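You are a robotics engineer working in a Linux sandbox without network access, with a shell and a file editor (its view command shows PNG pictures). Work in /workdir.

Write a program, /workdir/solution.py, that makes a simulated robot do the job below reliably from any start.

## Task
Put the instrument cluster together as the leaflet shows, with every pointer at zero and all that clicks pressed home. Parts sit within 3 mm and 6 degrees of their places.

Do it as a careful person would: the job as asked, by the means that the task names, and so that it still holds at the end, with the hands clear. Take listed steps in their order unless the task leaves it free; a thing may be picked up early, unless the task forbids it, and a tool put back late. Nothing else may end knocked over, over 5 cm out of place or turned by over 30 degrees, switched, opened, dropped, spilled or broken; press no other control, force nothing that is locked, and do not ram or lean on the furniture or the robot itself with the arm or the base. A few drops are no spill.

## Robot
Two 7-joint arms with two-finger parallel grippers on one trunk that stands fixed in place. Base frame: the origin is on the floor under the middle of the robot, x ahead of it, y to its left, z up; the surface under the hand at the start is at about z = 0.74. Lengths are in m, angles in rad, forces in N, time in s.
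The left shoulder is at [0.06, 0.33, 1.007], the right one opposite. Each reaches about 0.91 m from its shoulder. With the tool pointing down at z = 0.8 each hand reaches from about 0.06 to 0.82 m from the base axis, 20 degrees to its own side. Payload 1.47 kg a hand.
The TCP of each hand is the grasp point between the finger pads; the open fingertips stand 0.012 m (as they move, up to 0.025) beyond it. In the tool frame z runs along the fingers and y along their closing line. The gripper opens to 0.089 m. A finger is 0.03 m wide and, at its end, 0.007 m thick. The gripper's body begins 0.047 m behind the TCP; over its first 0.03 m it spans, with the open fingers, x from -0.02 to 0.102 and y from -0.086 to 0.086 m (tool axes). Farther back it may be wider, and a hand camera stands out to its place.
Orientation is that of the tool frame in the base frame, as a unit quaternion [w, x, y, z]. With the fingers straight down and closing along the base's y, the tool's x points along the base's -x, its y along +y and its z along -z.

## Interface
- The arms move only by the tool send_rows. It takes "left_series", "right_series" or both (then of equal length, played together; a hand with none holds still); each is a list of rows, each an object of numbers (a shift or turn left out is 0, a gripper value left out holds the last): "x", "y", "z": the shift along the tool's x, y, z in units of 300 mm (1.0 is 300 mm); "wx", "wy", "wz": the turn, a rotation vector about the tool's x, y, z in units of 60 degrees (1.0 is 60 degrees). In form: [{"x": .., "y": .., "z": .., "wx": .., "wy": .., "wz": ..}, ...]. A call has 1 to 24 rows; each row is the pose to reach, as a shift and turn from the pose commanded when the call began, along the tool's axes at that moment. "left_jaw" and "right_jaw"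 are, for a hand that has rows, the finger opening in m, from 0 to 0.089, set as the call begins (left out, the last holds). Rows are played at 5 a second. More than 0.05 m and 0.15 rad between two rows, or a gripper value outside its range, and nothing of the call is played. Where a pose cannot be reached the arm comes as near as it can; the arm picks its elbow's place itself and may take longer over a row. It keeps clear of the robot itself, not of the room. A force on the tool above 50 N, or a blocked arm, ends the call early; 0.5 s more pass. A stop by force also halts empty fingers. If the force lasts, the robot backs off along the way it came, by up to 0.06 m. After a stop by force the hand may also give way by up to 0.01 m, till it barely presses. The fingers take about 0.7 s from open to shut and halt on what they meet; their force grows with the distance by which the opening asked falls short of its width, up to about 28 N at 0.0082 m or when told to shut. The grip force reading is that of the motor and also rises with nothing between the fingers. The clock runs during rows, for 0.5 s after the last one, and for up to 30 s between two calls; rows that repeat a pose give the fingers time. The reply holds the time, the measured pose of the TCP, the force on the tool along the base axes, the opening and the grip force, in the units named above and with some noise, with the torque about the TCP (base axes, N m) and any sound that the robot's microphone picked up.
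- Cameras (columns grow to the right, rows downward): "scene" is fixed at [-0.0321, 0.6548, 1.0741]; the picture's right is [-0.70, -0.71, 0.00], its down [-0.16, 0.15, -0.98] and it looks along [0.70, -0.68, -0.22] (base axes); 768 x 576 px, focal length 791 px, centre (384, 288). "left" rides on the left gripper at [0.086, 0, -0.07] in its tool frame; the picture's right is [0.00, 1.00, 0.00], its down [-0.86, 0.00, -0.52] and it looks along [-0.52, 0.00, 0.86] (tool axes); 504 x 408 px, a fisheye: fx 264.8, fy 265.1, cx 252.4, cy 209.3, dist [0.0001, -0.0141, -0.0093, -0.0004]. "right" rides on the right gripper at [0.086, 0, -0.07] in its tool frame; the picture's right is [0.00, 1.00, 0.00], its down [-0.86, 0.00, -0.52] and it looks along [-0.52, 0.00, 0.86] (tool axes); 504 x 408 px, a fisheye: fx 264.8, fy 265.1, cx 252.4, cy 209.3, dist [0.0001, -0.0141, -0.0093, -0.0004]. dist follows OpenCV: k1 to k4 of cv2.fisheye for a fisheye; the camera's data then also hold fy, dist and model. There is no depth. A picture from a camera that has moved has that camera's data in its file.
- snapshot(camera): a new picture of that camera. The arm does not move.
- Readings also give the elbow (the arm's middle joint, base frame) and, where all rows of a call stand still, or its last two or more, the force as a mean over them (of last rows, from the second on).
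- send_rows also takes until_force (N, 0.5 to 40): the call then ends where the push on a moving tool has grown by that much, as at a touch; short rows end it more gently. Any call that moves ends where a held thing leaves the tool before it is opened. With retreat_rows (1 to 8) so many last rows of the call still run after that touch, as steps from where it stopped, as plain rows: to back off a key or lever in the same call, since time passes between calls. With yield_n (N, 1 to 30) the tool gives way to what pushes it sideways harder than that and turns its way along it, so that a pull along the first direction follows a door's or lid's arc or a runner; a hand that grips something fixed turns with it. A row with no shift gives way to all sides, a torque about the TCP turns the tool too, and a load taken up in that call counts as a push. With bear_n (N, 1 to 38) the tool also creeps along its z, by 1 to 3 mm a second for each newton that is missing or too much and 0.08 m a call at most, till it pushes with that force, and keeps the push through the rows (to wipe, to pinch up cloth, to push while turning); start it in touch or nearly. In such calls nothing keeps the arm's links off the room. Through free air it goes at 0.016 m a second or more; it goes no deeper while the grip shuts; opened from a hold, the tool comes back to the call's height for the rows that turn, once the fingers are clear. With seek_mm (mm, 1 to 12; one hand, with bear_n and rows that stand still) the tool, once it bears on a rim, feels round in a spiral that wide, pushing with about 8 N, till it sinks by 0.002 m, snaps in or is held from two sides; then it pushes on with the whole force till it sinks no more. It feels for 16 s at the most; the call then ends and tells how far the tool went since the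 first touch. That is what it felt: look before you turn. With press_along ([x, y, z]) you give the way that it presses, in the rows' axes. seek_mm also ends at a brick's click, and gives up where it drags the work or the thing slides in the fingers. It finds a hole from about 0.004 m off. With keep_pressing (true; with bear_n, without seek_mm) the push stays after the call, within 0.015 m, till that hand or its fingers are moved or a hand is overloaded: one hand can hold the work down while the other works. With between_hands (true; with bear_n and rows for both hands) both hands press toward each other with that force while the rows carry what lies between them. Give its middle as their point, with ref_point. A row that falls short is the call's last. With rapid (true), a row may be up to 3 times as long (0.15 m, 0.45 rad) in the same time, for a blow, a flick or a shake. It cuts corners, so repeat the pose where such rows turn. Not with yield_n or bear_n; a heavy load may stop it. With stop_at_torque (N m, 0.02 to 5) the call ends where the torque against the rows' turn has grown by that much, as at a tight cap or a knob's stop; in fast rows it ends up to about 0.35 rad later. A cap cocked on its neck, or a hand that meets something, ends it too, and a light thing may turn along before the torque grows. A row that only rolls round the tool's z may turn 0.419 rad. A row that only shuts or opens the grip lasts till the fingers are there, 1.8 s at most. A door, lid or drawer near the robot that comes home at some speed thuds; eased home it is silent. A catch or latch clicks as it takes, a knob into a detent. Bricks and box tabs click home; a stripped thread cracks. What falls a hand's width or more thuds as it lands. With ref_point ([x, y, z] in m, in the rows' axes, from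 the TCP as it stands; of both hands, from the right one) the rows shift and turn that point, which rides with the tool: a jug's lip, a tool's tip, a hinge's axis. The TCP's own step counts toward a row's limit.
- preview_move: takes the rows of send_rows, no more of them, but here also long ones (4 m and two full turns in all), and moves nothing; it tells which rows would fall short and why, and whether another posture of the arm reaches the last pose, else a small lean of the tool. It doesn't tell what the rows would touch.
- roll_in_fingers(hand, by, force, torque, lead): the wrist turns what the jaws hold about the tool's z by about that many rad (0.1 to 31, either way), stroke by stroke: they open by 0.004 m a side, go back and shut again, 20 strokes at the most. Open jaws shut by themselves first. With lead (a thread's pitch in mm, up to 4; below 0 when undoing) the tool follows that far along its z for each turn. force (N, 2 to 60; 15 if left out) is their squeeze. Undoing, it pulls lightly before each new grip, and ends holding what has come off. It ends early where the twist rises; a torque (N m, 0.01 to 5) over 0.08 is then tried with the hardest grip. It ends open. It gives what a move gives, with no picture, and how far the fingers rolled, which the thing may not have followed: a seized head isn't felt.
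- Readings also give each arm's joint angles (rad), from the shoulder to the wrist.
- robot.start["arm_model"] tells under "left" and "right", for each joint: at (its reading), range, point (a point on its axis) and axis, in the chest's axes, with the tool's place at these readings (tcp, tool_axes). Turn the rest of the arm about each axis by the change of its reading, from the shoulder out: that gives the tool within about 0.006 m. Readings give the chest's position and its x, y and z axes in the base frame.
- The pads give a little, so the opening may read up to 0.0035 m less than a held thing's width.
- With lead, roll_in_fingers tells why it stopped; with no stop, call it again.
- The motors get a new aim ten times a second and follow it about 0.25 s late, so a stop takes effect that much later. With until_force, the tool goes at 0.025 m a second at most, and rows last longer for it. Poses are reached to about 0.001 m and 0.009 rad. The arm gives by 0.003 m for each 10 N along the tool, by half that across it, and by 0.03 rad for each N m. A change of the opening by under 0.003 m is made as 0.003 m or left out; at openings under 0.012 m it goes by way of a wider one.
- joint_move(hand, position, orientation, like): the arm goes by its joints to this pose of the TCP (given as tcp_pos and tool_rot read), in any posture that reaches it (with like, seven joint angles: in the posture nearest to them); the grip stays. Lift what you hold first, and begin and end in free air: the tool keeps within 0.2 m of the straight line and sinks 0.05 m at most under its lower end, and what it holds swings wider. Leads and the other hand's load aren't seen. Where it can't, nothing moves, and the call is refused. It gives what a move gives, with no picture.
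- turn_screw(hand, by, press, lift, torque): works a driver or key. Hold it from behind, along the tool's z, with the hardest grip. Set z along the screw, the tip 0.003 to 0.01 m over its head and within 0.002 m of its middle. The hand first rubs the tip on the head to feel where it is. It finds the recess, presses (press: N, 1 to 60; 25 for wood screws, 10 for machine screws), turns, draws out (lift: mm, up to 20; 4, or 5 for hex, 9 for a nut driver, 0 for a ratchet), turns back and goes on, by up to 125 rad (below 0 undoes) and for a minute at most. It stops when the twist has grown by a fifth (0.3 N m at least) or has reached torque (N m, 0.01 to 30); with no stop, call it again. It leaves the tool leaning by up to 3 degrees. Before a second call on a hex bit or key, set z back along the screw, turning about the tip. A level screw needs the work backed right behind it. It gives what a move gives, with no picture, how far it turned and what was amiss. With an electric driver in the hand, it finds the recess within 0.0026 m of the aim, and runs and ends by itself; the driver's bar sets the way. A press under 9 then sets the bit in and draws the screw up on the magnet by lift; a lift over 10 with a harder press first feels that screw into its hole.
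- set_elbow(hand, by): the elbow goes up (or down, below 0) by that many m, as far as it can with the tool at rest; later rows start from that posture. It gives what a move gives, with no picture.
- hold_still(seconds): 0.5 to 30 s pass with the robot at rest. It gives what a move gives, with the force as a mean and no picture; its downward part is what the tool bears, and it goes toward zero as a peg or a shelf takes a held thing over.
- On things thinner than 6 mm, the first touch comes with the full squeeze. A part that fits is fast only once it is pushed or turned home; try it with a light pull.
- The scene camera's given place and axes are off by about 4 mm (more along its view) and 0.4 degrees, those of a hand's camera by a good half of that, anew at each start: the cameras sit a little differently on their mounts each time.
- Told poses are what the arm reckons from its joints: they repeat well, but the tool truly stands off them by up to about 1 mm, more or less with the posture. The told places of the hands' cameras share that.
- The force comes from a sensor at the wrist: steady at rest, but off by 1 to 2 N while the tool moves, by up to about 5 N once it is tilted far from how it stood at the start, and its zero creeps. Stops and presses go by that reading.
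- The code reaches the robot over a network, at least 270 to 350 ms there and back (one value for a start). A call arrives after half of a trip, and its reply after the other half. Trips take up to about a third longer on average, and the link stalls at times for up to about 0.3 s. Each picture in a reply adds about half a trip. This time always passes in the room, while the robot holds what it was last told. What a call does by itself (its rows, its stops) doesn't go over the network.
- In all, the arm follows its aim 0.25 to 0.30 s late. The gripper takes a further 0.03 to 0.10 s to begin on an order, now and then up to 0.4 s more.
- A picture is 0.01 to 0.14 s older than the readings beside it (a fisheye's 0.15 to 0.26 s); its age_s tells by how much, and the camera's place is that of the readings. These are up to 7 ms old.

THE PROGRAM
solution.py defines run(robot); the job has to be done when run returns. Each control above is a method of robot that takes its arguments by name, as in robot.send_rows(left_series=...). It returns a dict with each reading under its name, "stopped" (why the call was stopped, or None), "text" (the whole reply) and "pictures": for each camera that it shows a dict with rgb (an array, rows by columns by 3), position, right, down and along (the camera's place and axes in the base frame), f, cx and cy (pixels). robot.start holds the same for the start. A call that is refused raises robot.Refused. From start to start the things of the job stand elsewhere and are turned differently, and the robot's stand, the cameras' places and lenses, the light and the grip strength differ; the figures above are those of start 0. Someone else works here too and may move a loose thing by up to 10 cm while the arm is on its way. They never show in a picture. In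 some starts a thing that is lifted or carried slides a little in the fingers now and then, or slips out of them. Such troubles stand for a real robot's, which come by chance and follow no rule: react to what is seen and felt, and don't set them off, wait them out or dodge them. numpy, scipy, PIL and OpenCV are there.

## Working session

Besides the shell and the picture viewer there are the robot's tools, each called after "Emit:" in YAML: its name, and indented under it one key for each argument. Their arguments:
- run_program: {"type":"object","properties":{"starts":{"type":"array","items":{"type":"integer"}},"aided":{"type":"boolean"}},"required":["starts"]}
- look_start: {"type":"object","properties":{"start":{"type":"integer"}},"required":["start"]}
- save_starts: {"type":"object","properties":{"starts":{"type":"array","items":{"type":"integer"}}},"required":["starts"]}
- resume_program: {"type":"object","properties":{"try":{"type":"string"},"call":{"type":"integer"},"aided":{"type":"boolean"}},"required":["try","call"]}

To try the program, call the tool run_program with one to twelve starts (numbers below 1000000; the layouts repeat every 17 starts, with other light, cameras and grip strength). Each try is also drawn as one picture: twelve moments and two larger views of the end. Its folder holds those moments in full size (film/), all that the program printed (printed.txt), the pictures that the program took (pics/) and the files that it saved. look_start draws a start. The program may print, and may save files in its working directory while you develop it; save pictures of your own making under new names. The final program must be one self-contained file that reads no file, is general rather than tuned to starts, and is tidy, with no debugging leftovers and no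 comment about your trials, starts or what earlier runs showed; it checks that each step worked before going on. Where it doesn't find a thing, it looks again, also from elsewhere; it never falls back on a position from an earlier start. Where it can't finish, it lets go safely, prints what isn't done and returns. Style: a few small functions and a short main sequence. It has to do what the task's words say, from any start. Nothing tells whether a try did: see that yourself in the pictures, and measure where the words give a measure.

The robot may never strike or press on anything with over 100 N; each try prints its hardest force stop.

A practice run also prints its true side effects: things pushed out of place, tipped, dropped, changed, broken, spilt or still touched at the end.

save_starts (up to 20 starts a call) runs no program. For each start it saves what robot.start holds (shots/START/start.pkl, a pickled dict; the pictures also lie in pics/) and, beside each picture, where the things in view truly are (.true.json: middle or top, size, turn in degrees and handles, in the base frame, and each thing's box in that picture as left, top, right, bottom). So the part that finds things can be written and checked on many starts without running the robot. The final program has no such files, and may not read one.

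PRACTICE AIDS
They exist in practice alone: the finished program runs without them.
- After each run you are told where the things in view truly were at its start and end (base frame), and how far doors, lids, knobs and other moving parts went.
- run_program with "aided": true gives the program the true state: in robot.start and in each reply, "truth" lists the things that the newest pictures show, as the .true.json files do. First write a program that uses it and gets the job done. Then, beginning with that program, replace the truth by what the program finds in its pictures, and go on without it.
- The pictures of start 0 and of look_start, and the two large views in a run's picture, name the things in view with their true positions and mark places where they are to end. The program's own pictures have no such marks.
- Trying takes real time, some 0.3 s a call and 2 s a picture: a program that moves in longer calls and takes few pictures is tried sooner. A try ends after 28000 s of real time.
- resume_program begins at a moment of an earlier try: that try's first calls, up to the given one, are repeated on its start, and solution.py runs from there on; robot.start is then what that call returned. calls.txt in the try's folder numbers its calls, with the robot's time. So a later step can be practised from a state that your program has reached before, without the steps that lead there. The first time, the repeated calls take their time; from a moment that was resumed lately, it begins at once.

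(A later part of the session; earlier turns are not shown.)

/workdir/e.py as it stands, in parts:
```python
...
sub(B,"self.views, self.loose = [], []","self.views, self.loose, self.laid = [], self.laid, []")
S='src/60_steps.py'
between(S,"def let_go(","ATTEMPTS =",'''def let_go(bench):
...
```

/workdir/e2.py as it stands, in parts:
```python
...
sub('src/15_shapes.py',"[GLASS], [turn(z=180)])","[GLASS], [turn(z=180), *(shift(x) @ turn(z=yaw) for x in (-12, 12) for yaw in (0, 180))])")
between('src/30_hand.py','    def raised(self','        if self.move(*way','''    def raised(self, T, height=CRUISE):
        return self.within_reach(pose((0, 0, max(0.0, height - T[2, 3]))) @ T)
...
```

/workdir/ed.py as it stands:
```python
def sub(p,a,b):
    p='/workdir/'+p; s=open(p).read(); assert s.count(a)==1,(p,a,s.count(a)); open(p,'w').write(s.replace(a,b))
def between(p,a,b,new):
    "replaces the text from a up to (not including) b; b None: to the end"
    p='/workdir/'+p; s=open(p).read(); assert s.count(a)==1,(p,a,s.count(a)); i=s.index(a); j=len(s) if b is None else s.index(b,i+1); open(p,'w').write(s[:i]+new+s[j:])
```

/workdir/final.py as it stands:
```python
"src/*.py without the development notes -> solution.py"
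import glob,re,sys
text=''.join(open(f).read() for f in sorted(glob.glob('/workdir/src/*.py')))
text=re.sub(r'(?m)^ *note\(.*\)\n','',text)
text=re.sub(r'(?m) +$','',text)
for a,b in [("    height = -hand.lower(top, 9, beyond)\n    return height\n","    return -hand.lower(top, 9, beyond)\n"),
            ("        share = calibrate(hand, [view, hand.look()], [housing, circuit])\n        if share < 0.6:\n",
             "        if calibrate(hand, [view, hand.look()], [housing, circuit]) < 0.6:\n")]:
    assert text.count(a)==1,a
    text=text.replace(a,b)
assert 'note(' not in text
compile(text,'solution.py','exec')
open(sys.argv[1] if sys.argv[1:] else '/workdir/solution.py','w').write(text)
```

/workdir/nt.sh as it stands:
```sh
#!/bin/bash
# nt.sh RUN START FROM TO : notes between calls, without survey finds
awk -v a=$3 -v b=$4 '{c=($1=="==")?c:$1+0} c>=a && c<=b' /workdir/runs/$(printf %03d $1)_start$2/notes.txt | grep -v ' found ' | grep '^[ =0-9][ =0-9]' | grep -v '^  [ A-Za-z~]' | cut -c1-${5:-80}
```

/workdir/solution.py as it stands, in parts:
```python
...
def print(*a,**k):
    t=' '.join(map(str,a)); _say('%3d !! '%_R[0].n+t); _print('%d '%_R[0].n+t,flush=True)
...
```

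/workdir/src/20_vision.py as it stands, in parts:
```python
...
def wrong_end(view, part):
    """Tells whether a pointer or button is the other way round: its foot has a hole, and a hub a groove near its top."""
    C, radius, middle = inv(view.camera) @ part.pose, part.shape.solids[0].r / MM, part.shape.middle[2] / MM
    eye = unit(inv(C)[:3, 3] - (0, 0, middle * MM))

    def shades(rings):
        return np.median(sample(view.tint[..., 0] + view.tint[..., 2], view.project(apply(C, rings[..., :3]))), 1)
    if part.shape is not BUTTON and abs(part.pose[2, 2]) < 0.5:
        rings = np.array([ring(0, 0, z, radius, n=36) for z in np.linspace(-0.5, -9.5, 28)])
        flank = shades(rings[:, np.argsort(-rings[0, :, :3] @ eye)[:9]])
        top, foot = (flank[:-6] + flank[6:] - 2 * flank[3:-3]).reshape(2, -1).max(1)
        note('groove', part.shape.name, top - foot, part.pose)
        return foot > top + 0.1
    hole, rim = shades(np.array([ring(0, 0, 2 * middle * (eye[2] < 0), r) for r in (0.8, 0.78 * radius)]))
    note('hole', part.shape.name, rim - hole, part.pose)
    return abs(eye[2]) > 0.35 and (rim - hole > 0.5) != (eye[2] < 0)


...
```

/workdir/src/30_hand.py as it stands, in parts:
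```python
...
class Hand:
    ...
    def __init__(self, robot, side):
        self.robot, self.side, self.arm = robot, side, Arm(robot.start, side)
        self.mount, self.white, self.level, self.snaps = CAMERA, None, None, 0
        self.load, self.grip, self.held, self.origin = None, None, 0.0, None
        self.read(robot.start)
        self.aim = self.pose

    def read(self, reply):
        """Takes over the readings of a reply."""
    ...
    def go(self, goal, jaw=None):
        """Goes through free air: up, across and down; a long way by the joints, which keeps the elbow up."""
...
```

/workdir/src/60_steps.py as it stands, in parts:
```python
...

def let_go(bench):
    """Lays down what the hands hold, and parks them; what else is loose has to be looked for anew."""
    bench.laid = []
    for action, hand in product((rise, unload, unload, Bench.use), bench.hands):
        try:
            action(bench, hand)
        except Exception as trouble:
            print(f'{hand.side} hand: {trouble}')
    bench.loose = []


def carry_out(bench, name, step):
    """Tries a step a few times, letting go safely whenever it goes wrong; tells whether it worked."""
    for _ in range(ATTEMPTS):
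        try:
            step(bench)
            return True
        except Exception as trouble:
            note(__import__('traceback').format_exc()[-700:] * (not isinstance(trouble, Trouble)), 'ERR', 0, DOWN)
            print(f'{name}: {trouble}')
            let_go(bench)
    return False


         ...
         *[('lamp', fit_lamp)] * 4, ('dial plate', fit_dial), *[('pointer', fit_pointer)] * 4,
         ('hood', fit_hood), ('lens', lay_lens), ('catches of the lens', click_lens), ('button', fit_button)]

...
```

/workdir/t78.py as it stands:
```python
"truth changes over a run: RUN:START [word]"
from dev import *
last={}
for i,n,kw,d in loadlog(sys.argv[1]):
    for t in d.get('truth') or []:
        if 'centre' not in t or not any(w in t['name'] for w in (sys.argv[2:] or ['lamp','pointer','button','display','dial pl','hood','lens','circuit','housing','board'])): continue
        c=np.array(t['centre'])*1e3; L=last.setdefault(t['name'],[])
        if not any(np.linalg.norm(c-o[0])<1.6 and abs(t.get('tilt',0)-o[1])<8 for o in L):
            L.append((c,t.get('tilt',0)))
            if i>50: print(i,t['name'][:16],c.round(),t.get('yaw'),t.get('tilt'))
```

Emit:
run_program:
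  starts: [97,98,116,100,101,121,105,106,107,108,109,95]
  aided: true

```text
start 97: the program ran to its end; ended at 1338 s after 763 calls; force stops 0; side effects: none; picture: runs/039_start97/film.png
truly, at the start (base frame, m): cluster circuit board middle [0.603, 0.02, 0.786], turned -90.0 degrees; dial plate middle [0.603, 0.305, 0.763], turned -90.0 degrees; blue dial lamp middle [0.399, 0.229, 0.754], turned 170.0 degrees; blue dial lamp middle [0.493, 0.178, 0.754], turned 36.0 degrees; blue dial lamp middle [0.362, 0.182, 0.754], turned -9.0 degrees; blue dial lamp middle [0.365, 0.309, 0.754], turned -60.0 degrees; mileage display middle [0.586, 0.451, 0.749], turned 179.0 degrees; long orange pointer middle [0.444, 0.229, 0.759], turned -90.0 degrees; long orange pointer middle [0.444, 0.337, 0.759], turned -90.0 degrees; short orange pointer middle [0.45, 0.277, 0.759], turned -90.0 degrees; short orange pointer middle [0.45, 0.385, 0.759], turned -90.0 degrees; black cluster hood middle [0.403, -0.36, 0.759], turned -80.0 degrees; clear cluster lens middle [0.597, -0.296, 0.763], turned -92.0 degrees; red trip button middle [0.683, 0.354, 0.746], turned 142.0 degrees; cluster housing middle [0.453, 0.02, 0.763], turned -90.0 degrees; wide blue kit board middle [0.515, 0.158, 0.75], turned -90.0 degrees
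truly, at the end (base frame, m): cluster circuit board middle [0.453, 0.02, 0.782], turned -90.0 degrees; dial plate middle [0.454, 0.02, 0.773], turned -90.0 degrees; mileage display middle [0.42, 0.02, 0.763], turned -90.0 degrees; long orange pointer middle [0.451, -0.02, 0.783], turned -90.0 degrees; long orange pointer middle [0.45, 0.076, 0.783], turned -89.0 degrees; short orange pointer middle [0.448, 0.127, 0.783], turned -86.0 degrees; short orange pointer middle [0.449, -0.083, 0.783], turned -90.0 degrees; black cluster hood middle [0.453, 0.02, 0.784], turned -90.0 degrees; clear cluster lens middle [0.453, 0.02, 0.792], turned -90.0 degrees; red trip button middle [0.418, -0.088, 0.807], turned 52.0 degrees; small blue kit board middle [0.517, -0.293, 0.753], turned -92.0 degrees; wide blue kit board middle [0.515, 0.158, 0.75], turned -90.0 degrees
763 All parts are fitted.
763 cpu 202

start 98: the program ran to its end; ended at 1432 s after 750 calls; force stops 0; side effects: none; picture: runs/039_start98/film.png
truly, at the start (base frame, m): cluster circuit board middle [0.653, -0.03, 0.786], turned -90.0 degrees; dial plate middle [0.72, 0.316, 0.759], turned 43.0 degrees; blue dial lamp middle [0.742, 0.026, 0.746], turned -3.0 degrees; blue dial lamp middle [0.432, 0.255, 0.754], turned 32.0 degrees; blue dial lamp middle [0.412, 0.134, 0.754], turned -73.0 degrees; blue dial lamp middle [0.472, 0.332, 0.754], turned 17.0 degrees; mileage display middle [0.421, 0.39, 0.756], turned -92.0 degrees; long orange pointer middle [0.494, 0.179, 0.759], turned -90.0 degrees; long orange pointer middle [0.494, 0.287, 0.759], turned -90.0 degrees; short orange pointer middle [0.5, 0.227, 0.759], turned -90.0 degrees; short orange pointer middle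 [0.5, 0.335, 0.759], turned -90.0 degrees; black cluster hood middle [0.489, -0.449, 0.759], turned 78.0 degrees; clear cluster lens middle [0.648, -0.358, 0.763], turned -93.0 degrees; red trip button middle [0.444, 0.124, 0.754], turned -170.0 degrees; cluster housing middle [0.503, -0.03, 0.763], turned -90.0 degrees; wide blue kit board middle [0.565, 0.108, 0.75], turned -90.0 degrees
truly, at the end (base frame, m): cluster circuit board middle [0.503, -0.03, 0.782], turned -90.0 degrees; dial plate middle [0.503, -0.03, 0.773], turned -90.0 degrees; mileage display middle [0.47, -0.03, 0.763], turned -90.0 degrees; long orange pointer middle [0.501, -0.07, 0.783], turned -90.0 degrees; long orange pointer middle [0.5, 0.026, 0.783], turned -90.0 degrees; short orange pointer middle [0.499, -0.133, 0.783], turned -89.0 degrees; short orange pointer middle [0.498, 0.077, 0.783], turned -91.0 degrees; black cluster hood middle [0.503, -0.03, 0.784], turned 90.0 degrees; clear cluster lens middle [0.503, -0.03, 0.792], turned -90.0 degrees; red trip button middle [0.467, -0.138, 0.807], turned 99.0 degrees; small blue kit board middle [0.569, -0.354, 0.753], turned -93.0 degrees
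343 lamp: the lamp is no longer there
750 All parts are fitted.
750 cpu 311

start 116: the program ran to its end; ended at 1839 s after 980 calls; force stops 0; side effects: none; picture: runs/039_start116/film.png
truly, at the start (base frame, m): cluster circuit board middle [0.753, -0.03, 0.786], turned -90.0 degrees; dial plate middle [0.753, 0.255, 0.763], turned -90.0 degrees; blue dial lamp middle [0.869, 0.189, 0.746], turned -82.0 degrees; blue dial lamp middle [0.513, 0.222, 0.754], turned -38.0 degrees; blue dial lamp middle [0.841, 0.054, 0.746], turned 172.0 degrees; blue dial lamp middle [0.707, 0.212, 0.754], turned -171.0 degrees; mileage display middle [0.629, 0.39, 0.756], turned 86.0 degrees; long orange pointer middle [0.594, 0.179, 0.759], turned -90.0 degrees; long orange pointer middle [0.594, 0.287, 0.759], turned -90.0 degrees; short orange pointer middle [0.6, 0.227, 0.759], turned -90.0 degrees; short orange pointer middle [0.6, 0.335, 0.759], turned -90.0 degrees; black cluster hood middle [0.614, -0.398, 0.759], turned 101.0 degrees; clear cluster lens middle [0.75, -0.373, 0.763], turned -84.0 degrees; red trip button middle [0.555, 0.329, 0.754], turned 96.0 degrees; cluster housing middle [0.603, -0.03, 0.763], turned -90.0 degrees; wide blue kit board middle [0.665, 0.108, 0.75], turned -90.0 degrees
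truly, at the end (base frame, m): cluster circuit board middle [0.602, -0.031, 0.782], turned -90.0 degrees; dial plate middle [0.602, -0.031, 0.773], turned -90.0 degrees; mileage display middle [0.569, -0.031, 0.763], turned -89.0 degrees; long orange pointer middle [0.599, -0.07, 0.783], turned -90.0 degrees; long orange pointer middle [0.6, 0.026, 0.783], turned -91.0 degrees; short orange pointer middle [0.597, -0.133, 0.783], turned -90.0 degrees; short orange pointer middle [0.598, 0.077, 0.783], turned -90.0 degrees; black cluster hood middle [0.603, -0.03, 0.784], turned 90.0 degrees; clear cluster lens middle [0.603, -0.03, 0.792], turned -90.0 degrees; red trip button middle [0.566, -0.139, 0.807], turned 5.0 degrees; small blue kit board middle [0.67, -0.381, 0.753], turned -84.0 degrees
246 lamp: the lamp is no longer there
980 All parts are fitted.
980 cpu 698

start 100: the program ran to its end; ended at 1363 s after 735 calls; force stops 0; side effects: none; picture: runs/039_start100/film.png
truly, at the start (base frame, m): cluster circuit board middle [0.653, 0.07, 0.786], turned -90.0 degrees; dial plate middle [0.729, 0.427, 0.759], turned 176.0 degrees; blue dial lamp middle [0.401, 0.365, 0.746], turned -70.0 degrees; blue dial lamp middle [0.431, 0.353, 0.754], turned 23.0 degrees; blue dial lamp middle [0.549, 0.237, 0.754], turned -17.0 degrees; blue dial lamp middle [0.588, 0.233, 0.754], turned 39.0 degrees; mileage display middle [0.424, 0.444, 0.756], turned 145.0 degrees; long orange pointer middle [0.494, 0.279, 0.759], turned -90.0 degrees; long orange pointer middle [0.494, 0.387, 0.759], turned -90.0 degrees; short orange pointer middle [0.5, 0.327, 0.759], turned -90.0 degrees; short orange pointer middle [0.5, 0.435, 0.759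], turned -90.0 degrees; black cluster hood middle [0.494, -0.295, 0.759], turned -93.0 degrees; clear cluster lens middle [0.671, -0.251, 0.763], turned -88.0 degrees; red trip button middle [0.456, 0.24, 0.754], turned 8.0 degrees; cluster housing middle [0.503, 0.07, 0.763], turned -90.0 degrees; wide blue kit board middle [0.565, 0.208, 0.75], turned -90.0 degrees
truly, at the end (base frame, m): cluster circuit board middle [0.503, 0.069, 0.782], turned -90.0 degrees; dial plate middle [0.503, 0.069, 0.773], turned -90.0 degrees; mileage display middle [0.47, 0.069, 0.763], turned -90.0 degrees; long orange pointer middle [0.501, 0.029, 0.783], turned -89.0 degrees; long orange pointer middle [0.5, 0.126, 0.783], turned -89.0 degrees; short orange pointer middle [0.498, 0.177, 0.783], turned -89.0 degrees; short orange pointer middle [0.499, -0.033, 0.783], turned -90.0 degrees; black cluster hood middle [0.503, 0.07, 0.784], turned -90.0 degrees; clear cluster lens middle [0.503, 0.07, 0.792], turned -90.0 degrees; red trip button middle [0.468, -0.039, 0.807], turned -63.0 degrees; small blue kit board middle [0.591, -0.253, 0.753], turned -88.0 degrees; wide blue kit board middle [0.565, 0.208, 0.75], turned -90.0 degrees
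735 All parts are fitted.
735 cpu 215

start 101: the program ran to its end; ended at 1360 s after 765 calls; force stops 0; side effects: none; picture: runs/039_start101/film.png
truly, at the start (base frame, m): cluster circuit board middle [0.603, -0.03, 0.786], turned -90.0 degrees; dial plate middle [0.64, 0.34, 0.759], turned -174.0 degrees; blue dial lamp middle [0.404, 0.333, 0.754], turned 139.0 degrees; blue dial lamp middle [0.361, 0.148, 0.754], turned 90.0 degrees; blue dial lamp middle [0.392, 0.212, 0.754], turned -167.0 degrees; blue dial lamp middle [0.688, 0.175, 0.746], turned -50.0 degrees; mileage display middle [0.484, 0.381, 0.756], turned -123.0 degrees; long orange pointer middle [0.444, 0.179, 0.759], turned -90.0 degrees; long orange pointer middle [0.444, 0.287, 0.759], turned -90.0 degrees; short orange pointer middle [0.45, 0.227, 0.759], turned -90.0 degrees; short orange pointer middle [0.45, 0.335, 0.759], turned -90.0 degrees; black cluster hood middle [0.446, -0.439, 0.759], turned 108.0 degrees; clear cluster lens middle [0.623, -0.366, 0.763], turned -90.0 degrees; red trip button middle [0.365, 0.26, 0.754], turned 55.0 degrees; cluster housing middle [0.453, -0.03, 0.763], turned -90.0 degrees; wide blue kit board middle [0.515, 0.108, 0.75], turned -90.0 degrees
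truly, at the end (base frame, m): cluster circuit board middle [0.452, -0.031, 0.782], turned -90.0 degrees; dial plate middle [0.452, -0.031, 0.773], turned -90.0 degrees; mileage display middle [0.419, -0.031, 0.763], turned -91.0 degrees; long orange pointer middle [0.45, -0.071, 0.783], turned -90.0 degrees; long orange pointer middle [0.45, 0.026, 0.783], turned -92.0 degrees; short orange pointer middle [0.447, 0.077, 0.783], turned -90.0 degrees; short orange pointer middle [0.448, -0.133, 0.783], turned -92.0 degrees; black cluster hood middle [0.453, -0.03, 0.784], turned 90.0 degrees; clear cluster lens middle [0.453, -0.03, 0.792], turned -90.0 degrees; red trip button middle [0.416, -0.139, 0.807], turned 5.0 degrees; small blue kit board middle [0.543, -0.367, 0.753], turned -90.0 degrees
765 All parts are fitted.
765 cpu 213

start 121: the program ran to its end; ended at 1452 s after 776 calls; force stops 0; side effects: none; picture: runs/039_start121/film.png
truly, at the start (base frame, m): cluster circuit board middle [0.703, -0.03, 0.786], turned -90.0 degrees; dial plate middle [0.75, 0.304, 0.759], turned 15.0 degrees; blue dial lamp middle [0.582, 0.306, 0.754], turned -21.0 degrees; blue dial lamp middle [0.481, 0.053, 0.754], turned -37.0 degrees; blue dial lamp middle [0.484, 0.154, 0.754], turned -111.0 degrees; blue dial lamp middle [0.427, 0.247, 0.746], turned -124.0 degrees; mileage display middle [0.505, 0.378, 0.756], turned -51.0 degrees; long orange pointer middle [0.544, 0.179, 0.759], turned -90.0 degrees; long orange pointer middle [0.544, 0.287, 0.759], turned -90.0 degrees; short orange pointer middle [0.55, 0.227, 0.759], turned -90.0 degrees; short orange pointer middle [0.55, 0.335, 0.759], turned -90.0 degrees; black cluster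 hood middle [0.545, -0.377, 0.759], turned -80.0 degrees; clear cluster lens middle [0.691, -0.352, 0.763], turned -80.0 degrees; red trip button middle [0.627, 0.141, 0.754], turned 156.0 degrees; wide blue kit board middle [0.615, 0.108, 0.75], turned -90.0 degrees; cluster housing middle [0.553, -0.03, 0.763], turned -90.0 degrees
truly, at the end (base frame, m): cluster circuit board middle [0.553, -0.031, 0.782], turned -90.0 degrees; dial plate middle [0.553, -0.031, 0.773], turned -90.0 degrees; mileage display middle [0.52, -0.031, 0.763], turned -91.0 degrees; long orange pointer middle [0.55, -0.071, 0.783], turned -90.0 degrees; long orange pointer middle [0.55, 0.025, 0.783], turned -90.0 degrees; short orange pointer middle [0.548, -0.134, 0.783], turned -90.0 degrees; short orange pointer middle [0.548, 0.076, 0.783], turned -90.0 degrees; black cluster hood middle [0.553, -0.03, 0.784], turned -90.0 degrees; clear cluster lens middle [0.553, -0.03, 0.792], turned -90.0 degrees; red trip button middle [0.517, -0.139, 0.807], turned 66.0 degrees; small blue kit board middle [0.612, -0.366, 0.753], turned -80.0 degrees
776 All parts are fitted.
776 cpu 227

start 105: the program ran to its end; ended at 1406 s after 774 calls; force stops 0; side effects: none; picture: runs/039_start105/film.png
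truly, at the start (base frame, m): cluster circuit board middle [0.603, 0.02, 0.786], turned -90.0 degrees; dial plate middle [0.603, 0.305, 0.763], turned -90.0 degrees; blue dial lamp middle [0.486, 0.197, 0.754], turned -3.0 degrees; blue dial lamp middle [0.706, 0.236, 0.746], turned -56.0 degrees; blue dial lamp middle [0.534, 0.293, 0.754], turned -40.0 degrees; blue dial lamp middle [0.53, 0.054, 0.754], turned 32.0 degrees; mileage display middle [0.416, 0.402, 0.756], turned -61.0 degrees; long orange pointer middle [0.444, 0.229, 0.759], turned -90.0 degrees; long orange pointer middle [0.444, 0.337, 0.759], turned -90.0 degrees; short orange pointer middle [0.45, 0.277, 0.759], turned -90.0 degrees; short orange pointer middle [0.45, 0.385, 0.759], turned -90.0 degrees; black cluster hood middle [0.447, -0.323, 0.759], turned -86.0 degrees; clear cluster lens middle [0.594, -0.313, 0.763], turned -86.0 degrees; red trip button middle [0.68, 0.147, 0.746], turned -93.0 degrees; cluster housing middle [0.453, 0.02, 0.763], turned -90.0 degrees; small blue kit board middle [0.514, -0.319, 0.753], turned -86.0 degrees
truly, at the end (base frame, m): cluster circuit board middle [0.453, 0.019, 0.782], turned -90.0 degrees; dial plate middle [0.453, 0.019, 0.773], turned -90.0 degrees; mileage display middle [0.42, 0.019, 0.763], turned -90.0 degrees; long orange pointer middle [0.451, -0.02, 0.783], turned -90.0 degrees; long orange pointer middle [0.451, 0.076, 0.783], turned -90.0 degrees; short orange pointer middle [0.448, -0.083, 0.783], turned -91.0 degrees; short orange pointer middle [0.449, 0.127, 0.783], turned -90.0 degrees; black cluster hood middle [0.453, 0.02, 0.784], turned -90.0 degrees; clear cluster lens middle [0.453, 0.02, 0.792], turned -91.0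 degrees; red trip button middle [0.417, -0.089, 0.807], turned 176.0 degrees; small blue kit board middle [0.514, -0.319, 0.753], turned -86.0 degrees; wide blue kit board middle [0.515, 0.158, 0.75], turned -90.0 degrees
774 All parts are fitted.
774 cpu 226

start 106: the program ran to its end; ended at 1344 s after 746 calls; force stops 0; side effects: none; picture: runs/039_start106/film.png
truly, at the start (base frame, m): cluster circuit board middle [0.703, 0.02, 0.786], turned -90.0 degrees; dial plate middle [0.703, 0.305, 0.763], turned -90.0 degrees; blue dial lamp middle [0.476, 0.053, 0.754], turned -38.0 degrees; blue dial lamp middle [0.478, 0.093, 0.754], turned -58.0 degrees; blue dial lamp middle [0.485, 0.311, 0.754], turned -98.0 degrees; blue dial lamp middle [0.798, 0.331, 0.746], turned -56.0 degrees; mileage display middle [0.474, 0.391, 0.756], turned 120.0 degrees; long orange pointer middle [0.544, 0.229, 0.759], turned -90.0 degrees; long orange pointer middle [0.544, 0.337, 0.759], turned -90.0 degrees; short orange pointer middle [0.55, 0.277, 0.759], turned -90.0 degrees; short orange pointer middle [0.55, 0.385, 0.759], turned -90.0 degrees; black cluster hood middle [0.543, -0.327, 0.759], turned -81.0 degrees; clear cluster lens middle [0.69, -0.305, 0.763], turned -81.0 degrees; red trip button middle [0.619, 0.177, 0.754], turned 83.0 degrees; wide blue kit board middle [0.615, 0.158, 0.75], turned -90.0 degrees; cluster housing middle [0.553, 0.02, 0.763], turned -90.0 degrees
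truly, at the end (base frame, m): cluster circuit board middle [0.553, 0.02, 0.782], turned -90.0 degrees; dial plate middle [0.553, 0.02, 0.773], turned -90.0 degrees; mileage display middle [0.52, 0.019, 0.763], turned -90.0 degrees; long orange pointer middle [0.551, -0.02, 0.783], turned -90.0 degrees; long orange pointer middle [0.551, 0.076, 0.783], turned -89.0 degrees; short orange pointer middle [0.549, -0.083, 0.783], turned -90.0 degrees; short orange pointer middle [0.548, 0.127, 0.783], turned -89.0 degrees; black cluster hood middle [0.553, 0.02, 0.784], turned -90.0 degrees; clear cluster lens middle [0.553, 0.02, 0.792], turned -90.0 degrees; red trip button middle [0.518, -0.089, 0.807], turned 15.0 degrees; small blue kit board middle [0.611, -0.317, 0.753], turned -81.0 degrees
746 All parts are fitted.
746 cpu 212

start 107: the program ran to its end; ended at 1195 s after 674 calls; force stops 0; side effects: none; picture: runs/039_start107/film.png
truly, at the start (base frame, m): cluster circuit board middle [0.603, 0.02, 0.786], turned -90.0 degrees; dial plate middle [0.603, 0.305, 0.763], turned -90.0 degrees; blue dial lamp middle [0.73, 0.283, 0.746], turned 30.0 degrees; blue dial lamp middle [0.474, 0.171, 0.754], turned -160.0 degrees; blue dial lamp middle [0.698, 0.108, 0.746], turned -13.0 degrees; blue dial lamp middle [0.682, 0.237, 0.746], turned 9.0 degrees; mileage display middle [0.424, 0.42, 0.756], turned -160.0 degrees; long orange pointer middle [0.444, 0.229, 0.759], turned -90.0 degrees; long orange pointer middle [0.444, 0.337, 0.759], turned -90.0 degrees; short orange pointer middle [0.45, 0.277, 0.759], turned -90.0 degrees; short orange pointer middle [0.45, 0.385, 0.759], turned -90.0 degrees; black cluster hood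 middle [0.416, -0.316, 0.759], turned -87.0 degrees; clear cluster lens middle [0.618, -0.308, 0.763], turned -89.0 degrees; red trip button middle [0.385, 0.286, 0.754], turned 159.0 degrees; cluster housing middle [0.453, 0.02, 0.763], turned -90.0 degrees; wide blue kit board middle [0.515, 0.158, 0.75], turned -90.0 degrees
truly, at the end (base frame, m): cluster circuit board middle [0.453, 0.019, 0.782], turned -90.0 degrees; dial plate middle [0.453, 0.019, 0.773], turned -90.0 degrees; mileage display middle [0.42, 0.019, 0.763], turned -90.0 degrees; long orange pointer middle [0.45, -0.02, 0.783], turned -90.0 degrees; long orange pointer middle [0.45, 0.076, 0.783], turned -90.0 degrees; short orange pointer middle [0.448, 0.127, 0.783], turned -89.0 degrees; short orange pointer middle [0.448, -0.083, 0.783], turned -89.0 degrees; black cluster hood middle [0.453, 0.02, 0.784], turned -90.0 degrees; clear cluster lens middle [0.453, 0.02, 0.792], turned -90.0 degrees; red trip button middle [0.417, -0.089, 0.807], turned 68.0 degrees; small blue kit board middle [0.538, -0.309, 0.753], turned -89.0 degrees; wide blue kit board middle [0.515, 0.158, 0.75], turned -90.0 degrees
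674 All parts are fitted.
674 cpu 194

start 108: the program ran to its end; ended at 1237 s after 700 calls; force stops 0; side effects: none; picture: runs/039_start108/film.png
truly, at the start (base frame, m): cluster circuit board middle [0.553, -0.08, 0.786], turned -90.0 degrees; dial plate middle [0.606, 0.267, 0.759], turned 42.0 degrees; blue dial lamp middle [0.648, -0.036, 0.746], turned 150.0 degrees; blue dial lamp middle [0.351, 0.262, 0.754], turned 19.0 degrees; blue dial lamp middle [0.315, 0.168, 0.754], turned -71.0 degrees; blue dial lamp middle [0.633, 0.082, 0.746], turned 62.0 degrees; mileage display middle [0.397, 0.317, 0.756], turned -164.0 degrees; long orange pointer middle [0.394, 0.129, 0.759], turned -90.0 degrees; long orange pointer middle [0.394, 0.237, 0.759], turned -90.0 degrees; short orange pointer middle [0.4, 0.177, 0.759], turned -90.0 degrees; short orange pointer middle [0.4, 0.285, 0.759], turned -90.0 degrees; black cluster hood middle [0.334, -0.46, 0.758], turned 87.0 degrees; clear cluster lens middle [0.545, -0.385, 0.763], turned -90.0 degrees; red trip button middle [0.34, 0.083, 0.754], turned 104.0 degrees; cluster housing middle [0.403, -0.08, 0.763], turned -90.0 degrees; wide blue kit board middle [0.465, 0.058, 0.75], turned -90.0 degrees
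truly, at the end (base frame, m): cluster circuit board middle [0.403, -0.081, 0.782], turned -90.0 degrees; dial plate middle [0.403, -0.081, 0.773], turned -90.0 degrees; mileage display middle [0.37, -0.081, 0.763], turned -90.0 degrees; long orange pointer middle [0.4, -0.12, 0.783], turned -90.0 degrees; long orange pointer middle [0.4, -0.024, 0.783], turned -90.0 degrees; short orange pointer middle [0.398, -0.183, 0.783], turned -89.0 degrees; short orange pointer middle [0.398, 0.027, 0.783], turned -89.0 degrees; black cluster hood middle [0.403, -0.08, 0.784], turned 90.0 degrees; clear cluster lens middle [0.403, -0.08, 0.792], turned -90.0 degrees; red trip button middle [0.367, -0.189, 0.807], turned 13.0 degrees; small blue kit board middle [0.465, -0.385, 0.753], turned -90.0 degrees
700 All parts are fitted.
700 cpu 209

start 109: the program ran to its end; ended at 1217 s after 695 calls; force stops 0; side effects: none; picture: runs/039_start109/film.png
truly, at the start (base frame, m): cluster circuit board middle [0.603, -0.08, 0.786], turned -90.0 degrees; dial plate middle [0.684, 0.259, 0.759], turned 20.0 degrees; blue dial lamp middle [0.372, 0.037, 0.754], turned -124.0 degrees; blue dial lamp middle [0.648, 0.112, 0.754], turned -91.0 degrees; blue dial lamp middle [0.37, 0.085, 0.754], turned -8.0 degrees; blue dial lamp middle [0.413, 0.289, 0.754], turned 3.0 degrees; mileage display middle [0.465, 0.349, 0.754], turned -112.0 degrees; long orange pointer middle [0.444, 0.129, 0.759], turned -90.0 degrees; long orange pointer middle [0.444, 0.237, 0.759], turned -90.0 degrees; short orange pointer middle [0.45, 0.177, 0.759], turned -90.0 degrees; short orange pointer middle [0.45, 0.285, 0.759], turned -90.0 degrees; black cluster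 hood middle [0.424, -0.519, 0.759], turned 88.0 degrees; clear cluster lens middle [0.593, -0.403, 0.763], turned -81.0 degrees; red trip button middle [0.494, 0.102, 0.754], turned 171.0 degrees; cluster housing middle [0.453, -0.08, 0.763], turned -90.0 degrees; wide blue kit board middle [0.515, 0.058, 0.75], turned -90.0 degrees
truly, at the end (base frame, m): cluster circuit board middle [0.452, -0.081, 0.782], turned -90.0 degrees; dial plate middle [0.452, -0.081, 0.773], turned -90.0 degrees; mileage display middle [0.419, -0.081, 0.763], turned -90.0 degrees; long orange pointer middle [0.45, -0.12, 0.783], turned -90.0 degrees; long orange pointer middle [0.45, -0.024, 0.783], turned -89.0 degrees; short orange pointer middle [0.448, 0.027, 0.783], turned -91.0 degrees; short orange pointer middle [0.448, -0.183, 0.783], turned -90.0 degrees; black cluster hood middle [0.453, -0.08, 0.784], turned 90.0 degrees; clear cluster lens middle [0.453, -0.08, 0.792], turned -90.0 degrees; red trip button middle [0.416, -0.189, 0.807], turned 82.0 degrees; small blue kit board middle [0.514, -0.416, 0.753], turned -81.0 degrees
695 All parts are fitted.
695 cpu 202

start 95: the program ran to its end; ended at 1367 s after 722 calls; force stops 0; side effects: none; picture: runs/039_start95/film.png
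truly, at the start (base frame, m): cluster circuit board middle [0.703, 0.07, 0.786], turned -90.0 degrees; dial plate middle [0.764, 0.42, 0.759], turned -173.0 degrees; blue dial lamp middle [0.795, 0.326, 0.746], turned 28.0 degrees; blue dial lamp middle [0.792, 0.243, 0.746], turned -12.0 degrees; blue dial lamp middle [0.794, 0.187, 0.746], turned 93.0 degrees; blue dial lamp middle [0.634, 0.28, 0.754], turned -75.0 degrees; mileage display middle [0.605, 0.45, 0.76], turned -90.0 degrees; long orange pointer middle [0.544, 0.279, 0.759], turned -90.0 degrees; long orange pointer middle [0.544, 0.387, 0.759], turned -90.0 degrees; short orange pointer middle [0.55, 0.327, 0.759], turned -90.0 degrees; short orange pointer middle [0.55, 0.435, 0.759], turned -90.0 degrees; black cluster hood middle [0.528, -0.28, 0.759], turned 107.0 degrees; clear cluster lens middle [0.71, -0.246, 0.763], turned -86.0 degrees; red trip button middle [0.451, 0.365, 0.746], turned 125.0 degrees; cluster housing middle [0.553, 0.07, 0.763], turned -90.0 degrees; wide blue kit board middle [0.615, 0.208, 0.75], turned -90.0 degrees
truly, at the end (base frame, m): cluster circuit board middle [0.553, 0.07, 0.782], turned -90.0 degrees; dial plate middle [0.553, 0.07, 0.773], turned -90.0 degrees; mileage display middle [0.52, 0.07, 0.763], turned -92.0 degrees; long orange pointer middle [0.551, 0.031, 0.783], turned -90.0 degrees; short orange pointer middle [0.548, -0.032, 0.783], turned -89.0 degrees; black cluster hood middle [0.553, 0.07, 0.784], turned 90.0 degrees; clear cluster lens middle [0.553, 0.07, 0.792], turned -90.0 degrees; red trip button middle [0.517, -0.038, 0.807], turned 33.0 degrees; small blue kit board middle [0.63, -0.251, 0.753], turned -86.0 degrees;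 wide blue kit board middle [0.615, 0.208, 0.75], turned -90.0 degrees
722 All parts are fitted.
722 cpu 214
```

```bash
cd /workdir; export OMP_NUM_THREADS=1; python3 t78.py 39:95 pointer | tail -12; for d in runs/039_*; do echo $d $(grep -c " over " $d/notes.txt) overs $(grep -c snag $d/notes.txt) snags $(grep -c shove $d/notes.txt) shoves $(grep -c " lies " $d/notes.txt) lies $(grep -c "in hand hood" $d/notes.txt) hood "$(grep "lies hood" $d/notes.txt | cut -d' ' -f4-)" $(grep -c " top " $d/notes.txt) tops; done; ./nt.sh 39 116 215 250 | cut -c1-110; ./nt.sh 39 98 325 345 | cut -c1-110
```

```text
562 short orange poi [550. 327. 779.] -90.0 1
563 short orange poi [550. 327. 849.] -90.0 1
564 short orange poi [549. -31. 851.] -90.0 1
565 short orange poi [548. -33. 816.] -90.0 1
567 short orange poi [547. -35. 794.] -89.0 1
568 short orange poi [546. -36. 792.] -89.0 1
569 short orange poi [546. -36. 789.] -89.0 1
570 short orange poi [549. -33. 793.] -89.0 1
571 short orange poi [551. -33. 791.] -89.0 1
572 short orange poi [549. -34. 787.] -89.0 1
574 short orange poi [549. -34. 784.] -89.0 0
674 short orange poi [548. -33. 783.] -89.0 0
runs/039_start100 15 overs 0 snags 0 shoves 3 lies 3 hood 0.96 0.1 -1 -0.1 0.2 -0.1 0.1 6 tops
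runs/039_start101 17 overs 0 snags 0 shoves 3 lies 3 hood 1.00 0.2 -0.5 -0.9 0.2 -0.1 0.2 6 tops
runs/039_start105 14 overs 0 snags 0 shoves 3 lies 4 hood 1.00 -0.2 -0.6 -0.8 0.1 -0.2 0.1 6 tops
runs/039_start106 19 overs 0 snags 0 shoves 3 lies 3 hood 0.98 0 -0.1 -0.8 0.3 -0.3 0 6 tops
runs/039_start107 13 overs 0 snags 0 shoves 3 lies 3 hood 0.98 -0.2 -0.6 -0.6 0.1 -0.3 0 6 tops
runs/039_start108 15 overs 0 snags 0 shoves 3 lies 3 hood 0.98 0.1 -0.3 -0.7 0.4 -0.3 0 6 tops
runs/039_start109 17 overs 0 snags 0 shoves 3 lies 3 hood 0.98 0.6 -0.7 -0.7 0.1 -0.2 0.1 6 tops
runs/039_start116 15 overs 0 snags 0 shoves 3 lies 3 hood 0.99 0.6 -0.6 -0.8 -0.1 -0.2 0.1 6 tops
runs/039_start121 22 overs 0 snags 0 shoves 3 lies 3 hood 0.99 0.6 -0.2 -0.2 0.3 0 0.1 6 tops
runs/039_start95 14 overs 0 snags 0 shoves 3 lies 3 hood 0.97 -0.2 -0.4 -1.5 0 -0.3 0 6 tops
runs/039_start97 21 overs 0 snags 0 shoves 3 lies 3 hood 0.99 0.1 -0.3 -0.7 0.1 -0.3 0 6 tops
runs/039_start98 15 overs 0 snags 0 shoves 3 lies 3 hood 0.96 -0.4 0.1 -0.6 0 -0.1 -0.1 6 tops
220 inspect lamp 0.77 837.5 55.7 740.7 82.3 90
220 plan left 68.47 835.4 56.3 771.8 -12.1 145
222 still lamp 0.82 -0.8 0 -0.5 0 3.9 0
227 plan left 23.19 593.7 132.9 778.6 0 145
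227 plan left 4.48 595.4 137.1 778.6 -45 145
227 plan None inf 596.3 136.2 752.6 45 90
227 plan left 1.53 595.4 128.7 778.6 45 145
227 plan None inf 596.3 129.5 752.6 135 90
227 plan left 1.25 599.6 138.8 778.6 -90 145
227 plan None inf 599.6 137.6 752.6 0 90
227 plan left 1.25 599.6 126.9 778.6 90 145
227 plan None inf 599.6 128.1 752.6 180 90
227 plan left 30.57 543.7 232.9 778.6 0 145
227 plan left 1.26 545.4 237.1 778.6 -45 145
227 plan left 2.98 534 248.5 774.3 -45 180
234 plan left 2.98 534 248.5 774.3 -45 180
240 inspect lamp 0.78 545 235.2 753.5 42.2 90
240 plan left 2.98 533.4 248.1 775.5 -47.9 180
242 still lamp 0.03 0 0 0 0 0 0
246 inspect lamp 0.03 544.9 235.2 753.8 42 90
246  ERR 0.00 0 0 0 0 180 0
246 !! lamp: the lamp is no longer there
== lamp (call 250, cpu 155)
326 pressed lamp 1.00 -0.6 -0.7 0.4 0.2 -0.2 0
== lamp (call 328, cpu 175)
328 plan left 3.07 444.4 236 774.5 124.5 180
328 plan left 3.07 444.4 236 774.5 124.5 180
337 inspect lamp 0.77 434.7 250.2 753.6 -146.8 90
337 plan left 2.98 444.1 235.7 775.3 123.2 180
339 still lamp 0.05 0.3 0 0.4 0 0.1 0
343 inspect lamp 0.06 434.8 250.1 753.6 -149 90
343  ERR 0.00 0 0 0 0 180 0
343 !! lamp: the lamp is no longer there
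== lamp (call 347, cpu 182)
```

View /workdir/runs/039_start95/film.png

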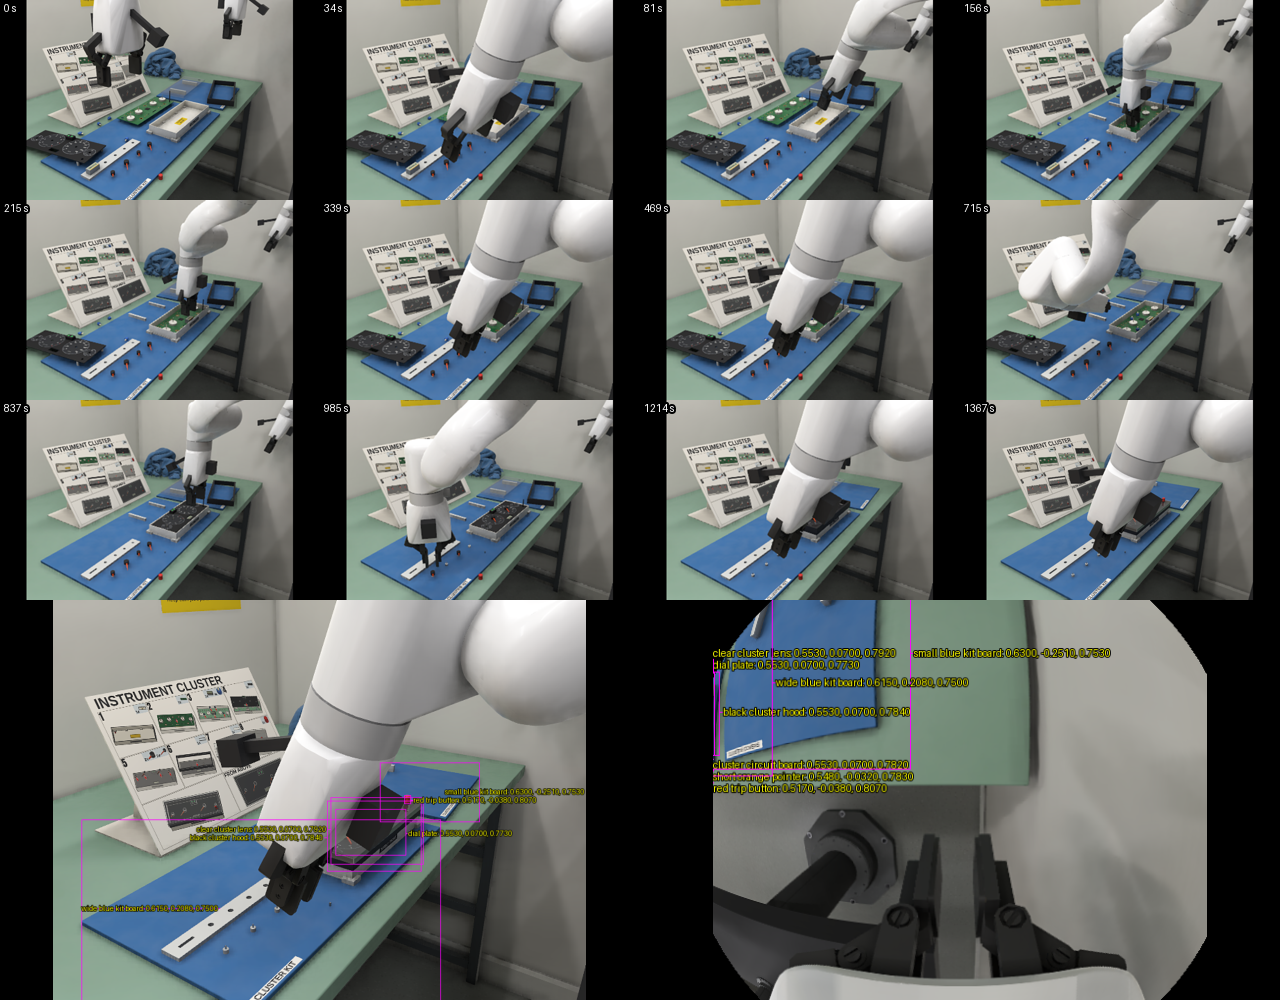

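```bash
cd /workdir; export OMP_NUM_THREADS=1; python3 t78.py 39:116 "dial lamp" | awk '$1>=236 && $1<=250'; python3 t78.py 39:98 "dial lamp" | awk '$1>=330 && $1<=345'; cat > e_.py <<'E'
from ed import *
sub('src/20_vision.py','Tells whether a pointer or button is the other way round: its foot has a hole, and a hub a groove near its top.','Tells whether a pointer or button is the other way round: its foot has a hole, a hub a groove near its top.')
sub('src/30_hand.py','''        self.read(robot.start)
        self.aim = self.pose
''','''        self.read(robot.start)
        self.aim = self.start = self.pose
''')
sub('src/60_steps.py','''def carry_out(''','''def withdraw(bench):
    let_go(bench)
    for hand in bench.hands:
        hand.go(hand.start)


def carry_out(''')
sub('src/60_steps.py','''('button', fit_button)]''','''('button', fit_button),
         ('return of the hands', withdraw)]''')
sub('src/60_steps.py','''            return
    let_go(bench)
    print(''','''            return
    print(''')
E
python3 e_.py; python3 final.py; awk 'length>120' solution.py; wc -l solution.py; grep -n -i "note\|debug\|truth\|open(\|start [0-9]\|trial\|__import__\|_ = " solution.py; python3 -m pyflakes solution.py 2>&1 | head; tail -62 solution.py; cp solution.py old/solution_040.py; rm -rf old/src_040; cp -r src old/src_040
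```

```text
241 blue dial lamp [560. 180. 754.] -11.0 90
338 blue dial lamp [436. 328. 754.] -54.0 90
339 blue dial lamp [412. 363. 754.] -57.0 89
1869 solution.py
864:        T, _ = fit([view], self.load.shape, view.tool @ inv(self.grip), spread=along_axes(spread, inv(self.grip)))
911:            x, y, _ = apply(inv(leaflet.pose) @ T, gripper_shape(60).hull).T
959:        x, y, _ = self.fitted(HOUSING)[0].middle
1636:    (housing, _), _ = sight_kit(bench, bench.left, [(x, y, 1.04) for x in (0.62, 0.52, 0.72) for y in (0, 0.15, -0.1)])
1637:    x, y, _ = housing.middle
1660:        hand, _ = pick(bench, part, plans_for, home)
1697:    hand, _ = take_upright(bench, shape, plans_for, circuit.pose @ shift(*place))
1799:    hand, _ = take_upright(bench, BUTTON, button_grips)
python3.13: No module named pyflakes
        hand.press(15)
    hand.release(25)
    part.pose = home
    if hand.snaps == snaps:
        click_home(bench, hand, part, 0, 0)
    bench.fix(part)


def rise(bench, hand):
    hand.move(hand.raised(hand.aim))


def unload(bench, hand):
    if hand.load:
        part = hand.load
        set_down(bench, bench.use(hand))
        bench.laid.append(part)


def let_go(bench):
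    """Lays down what the hands hold, and parks them; what else is loose has to be looked for anew."""
    bench.laid = []
    for action, hand in product((rise, unload, unload, Bench.use), bench.hands):
        try:
            action(bench, hand)
        except Exception as trouble:
            print(f'{hand.side} hand: {trouble}')
    bench.loose = []


def withdraw(bench):
    let_go(bench)
    for hand in bench.hands:
        hand.go(hand.start)


def carry_out(bench, name, step):
    """Tries a step a few times, letting go safely whenever it goes wrong; tells whether it worked."""
    for _ in range(ATTEMPTS):
        try:
            step(bench)
            return True
        except Exception as trouble:
            print(f'{name}: {trouble}')
            let_go(bench)
    return False


ATTEMPTS = 6
STEPS = [('camera check', get_ready), ('circuit board', fit_circuit), ('display', fit_display),
         *[('lamp', fit_lamp)] * 4, ('dial plate', fit_dial), *[('pointer', fit_pointer)] * 4,
         ('hood', fit_hood), ('lens', lay_lens), ('catches of the lens', click_lens), ('button', fit_button),
         ('return of the hands', withdraw)]


def run(robot):
    bench = Bench(robot)
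    for number, (name, step) in enumerate(STEPS):
        if not carry_out(bench, name, step):
            print('Not done:', ', '.join(name for name, _ in STEPS[number:]))
            return
    print('All parts are fitted.')
```

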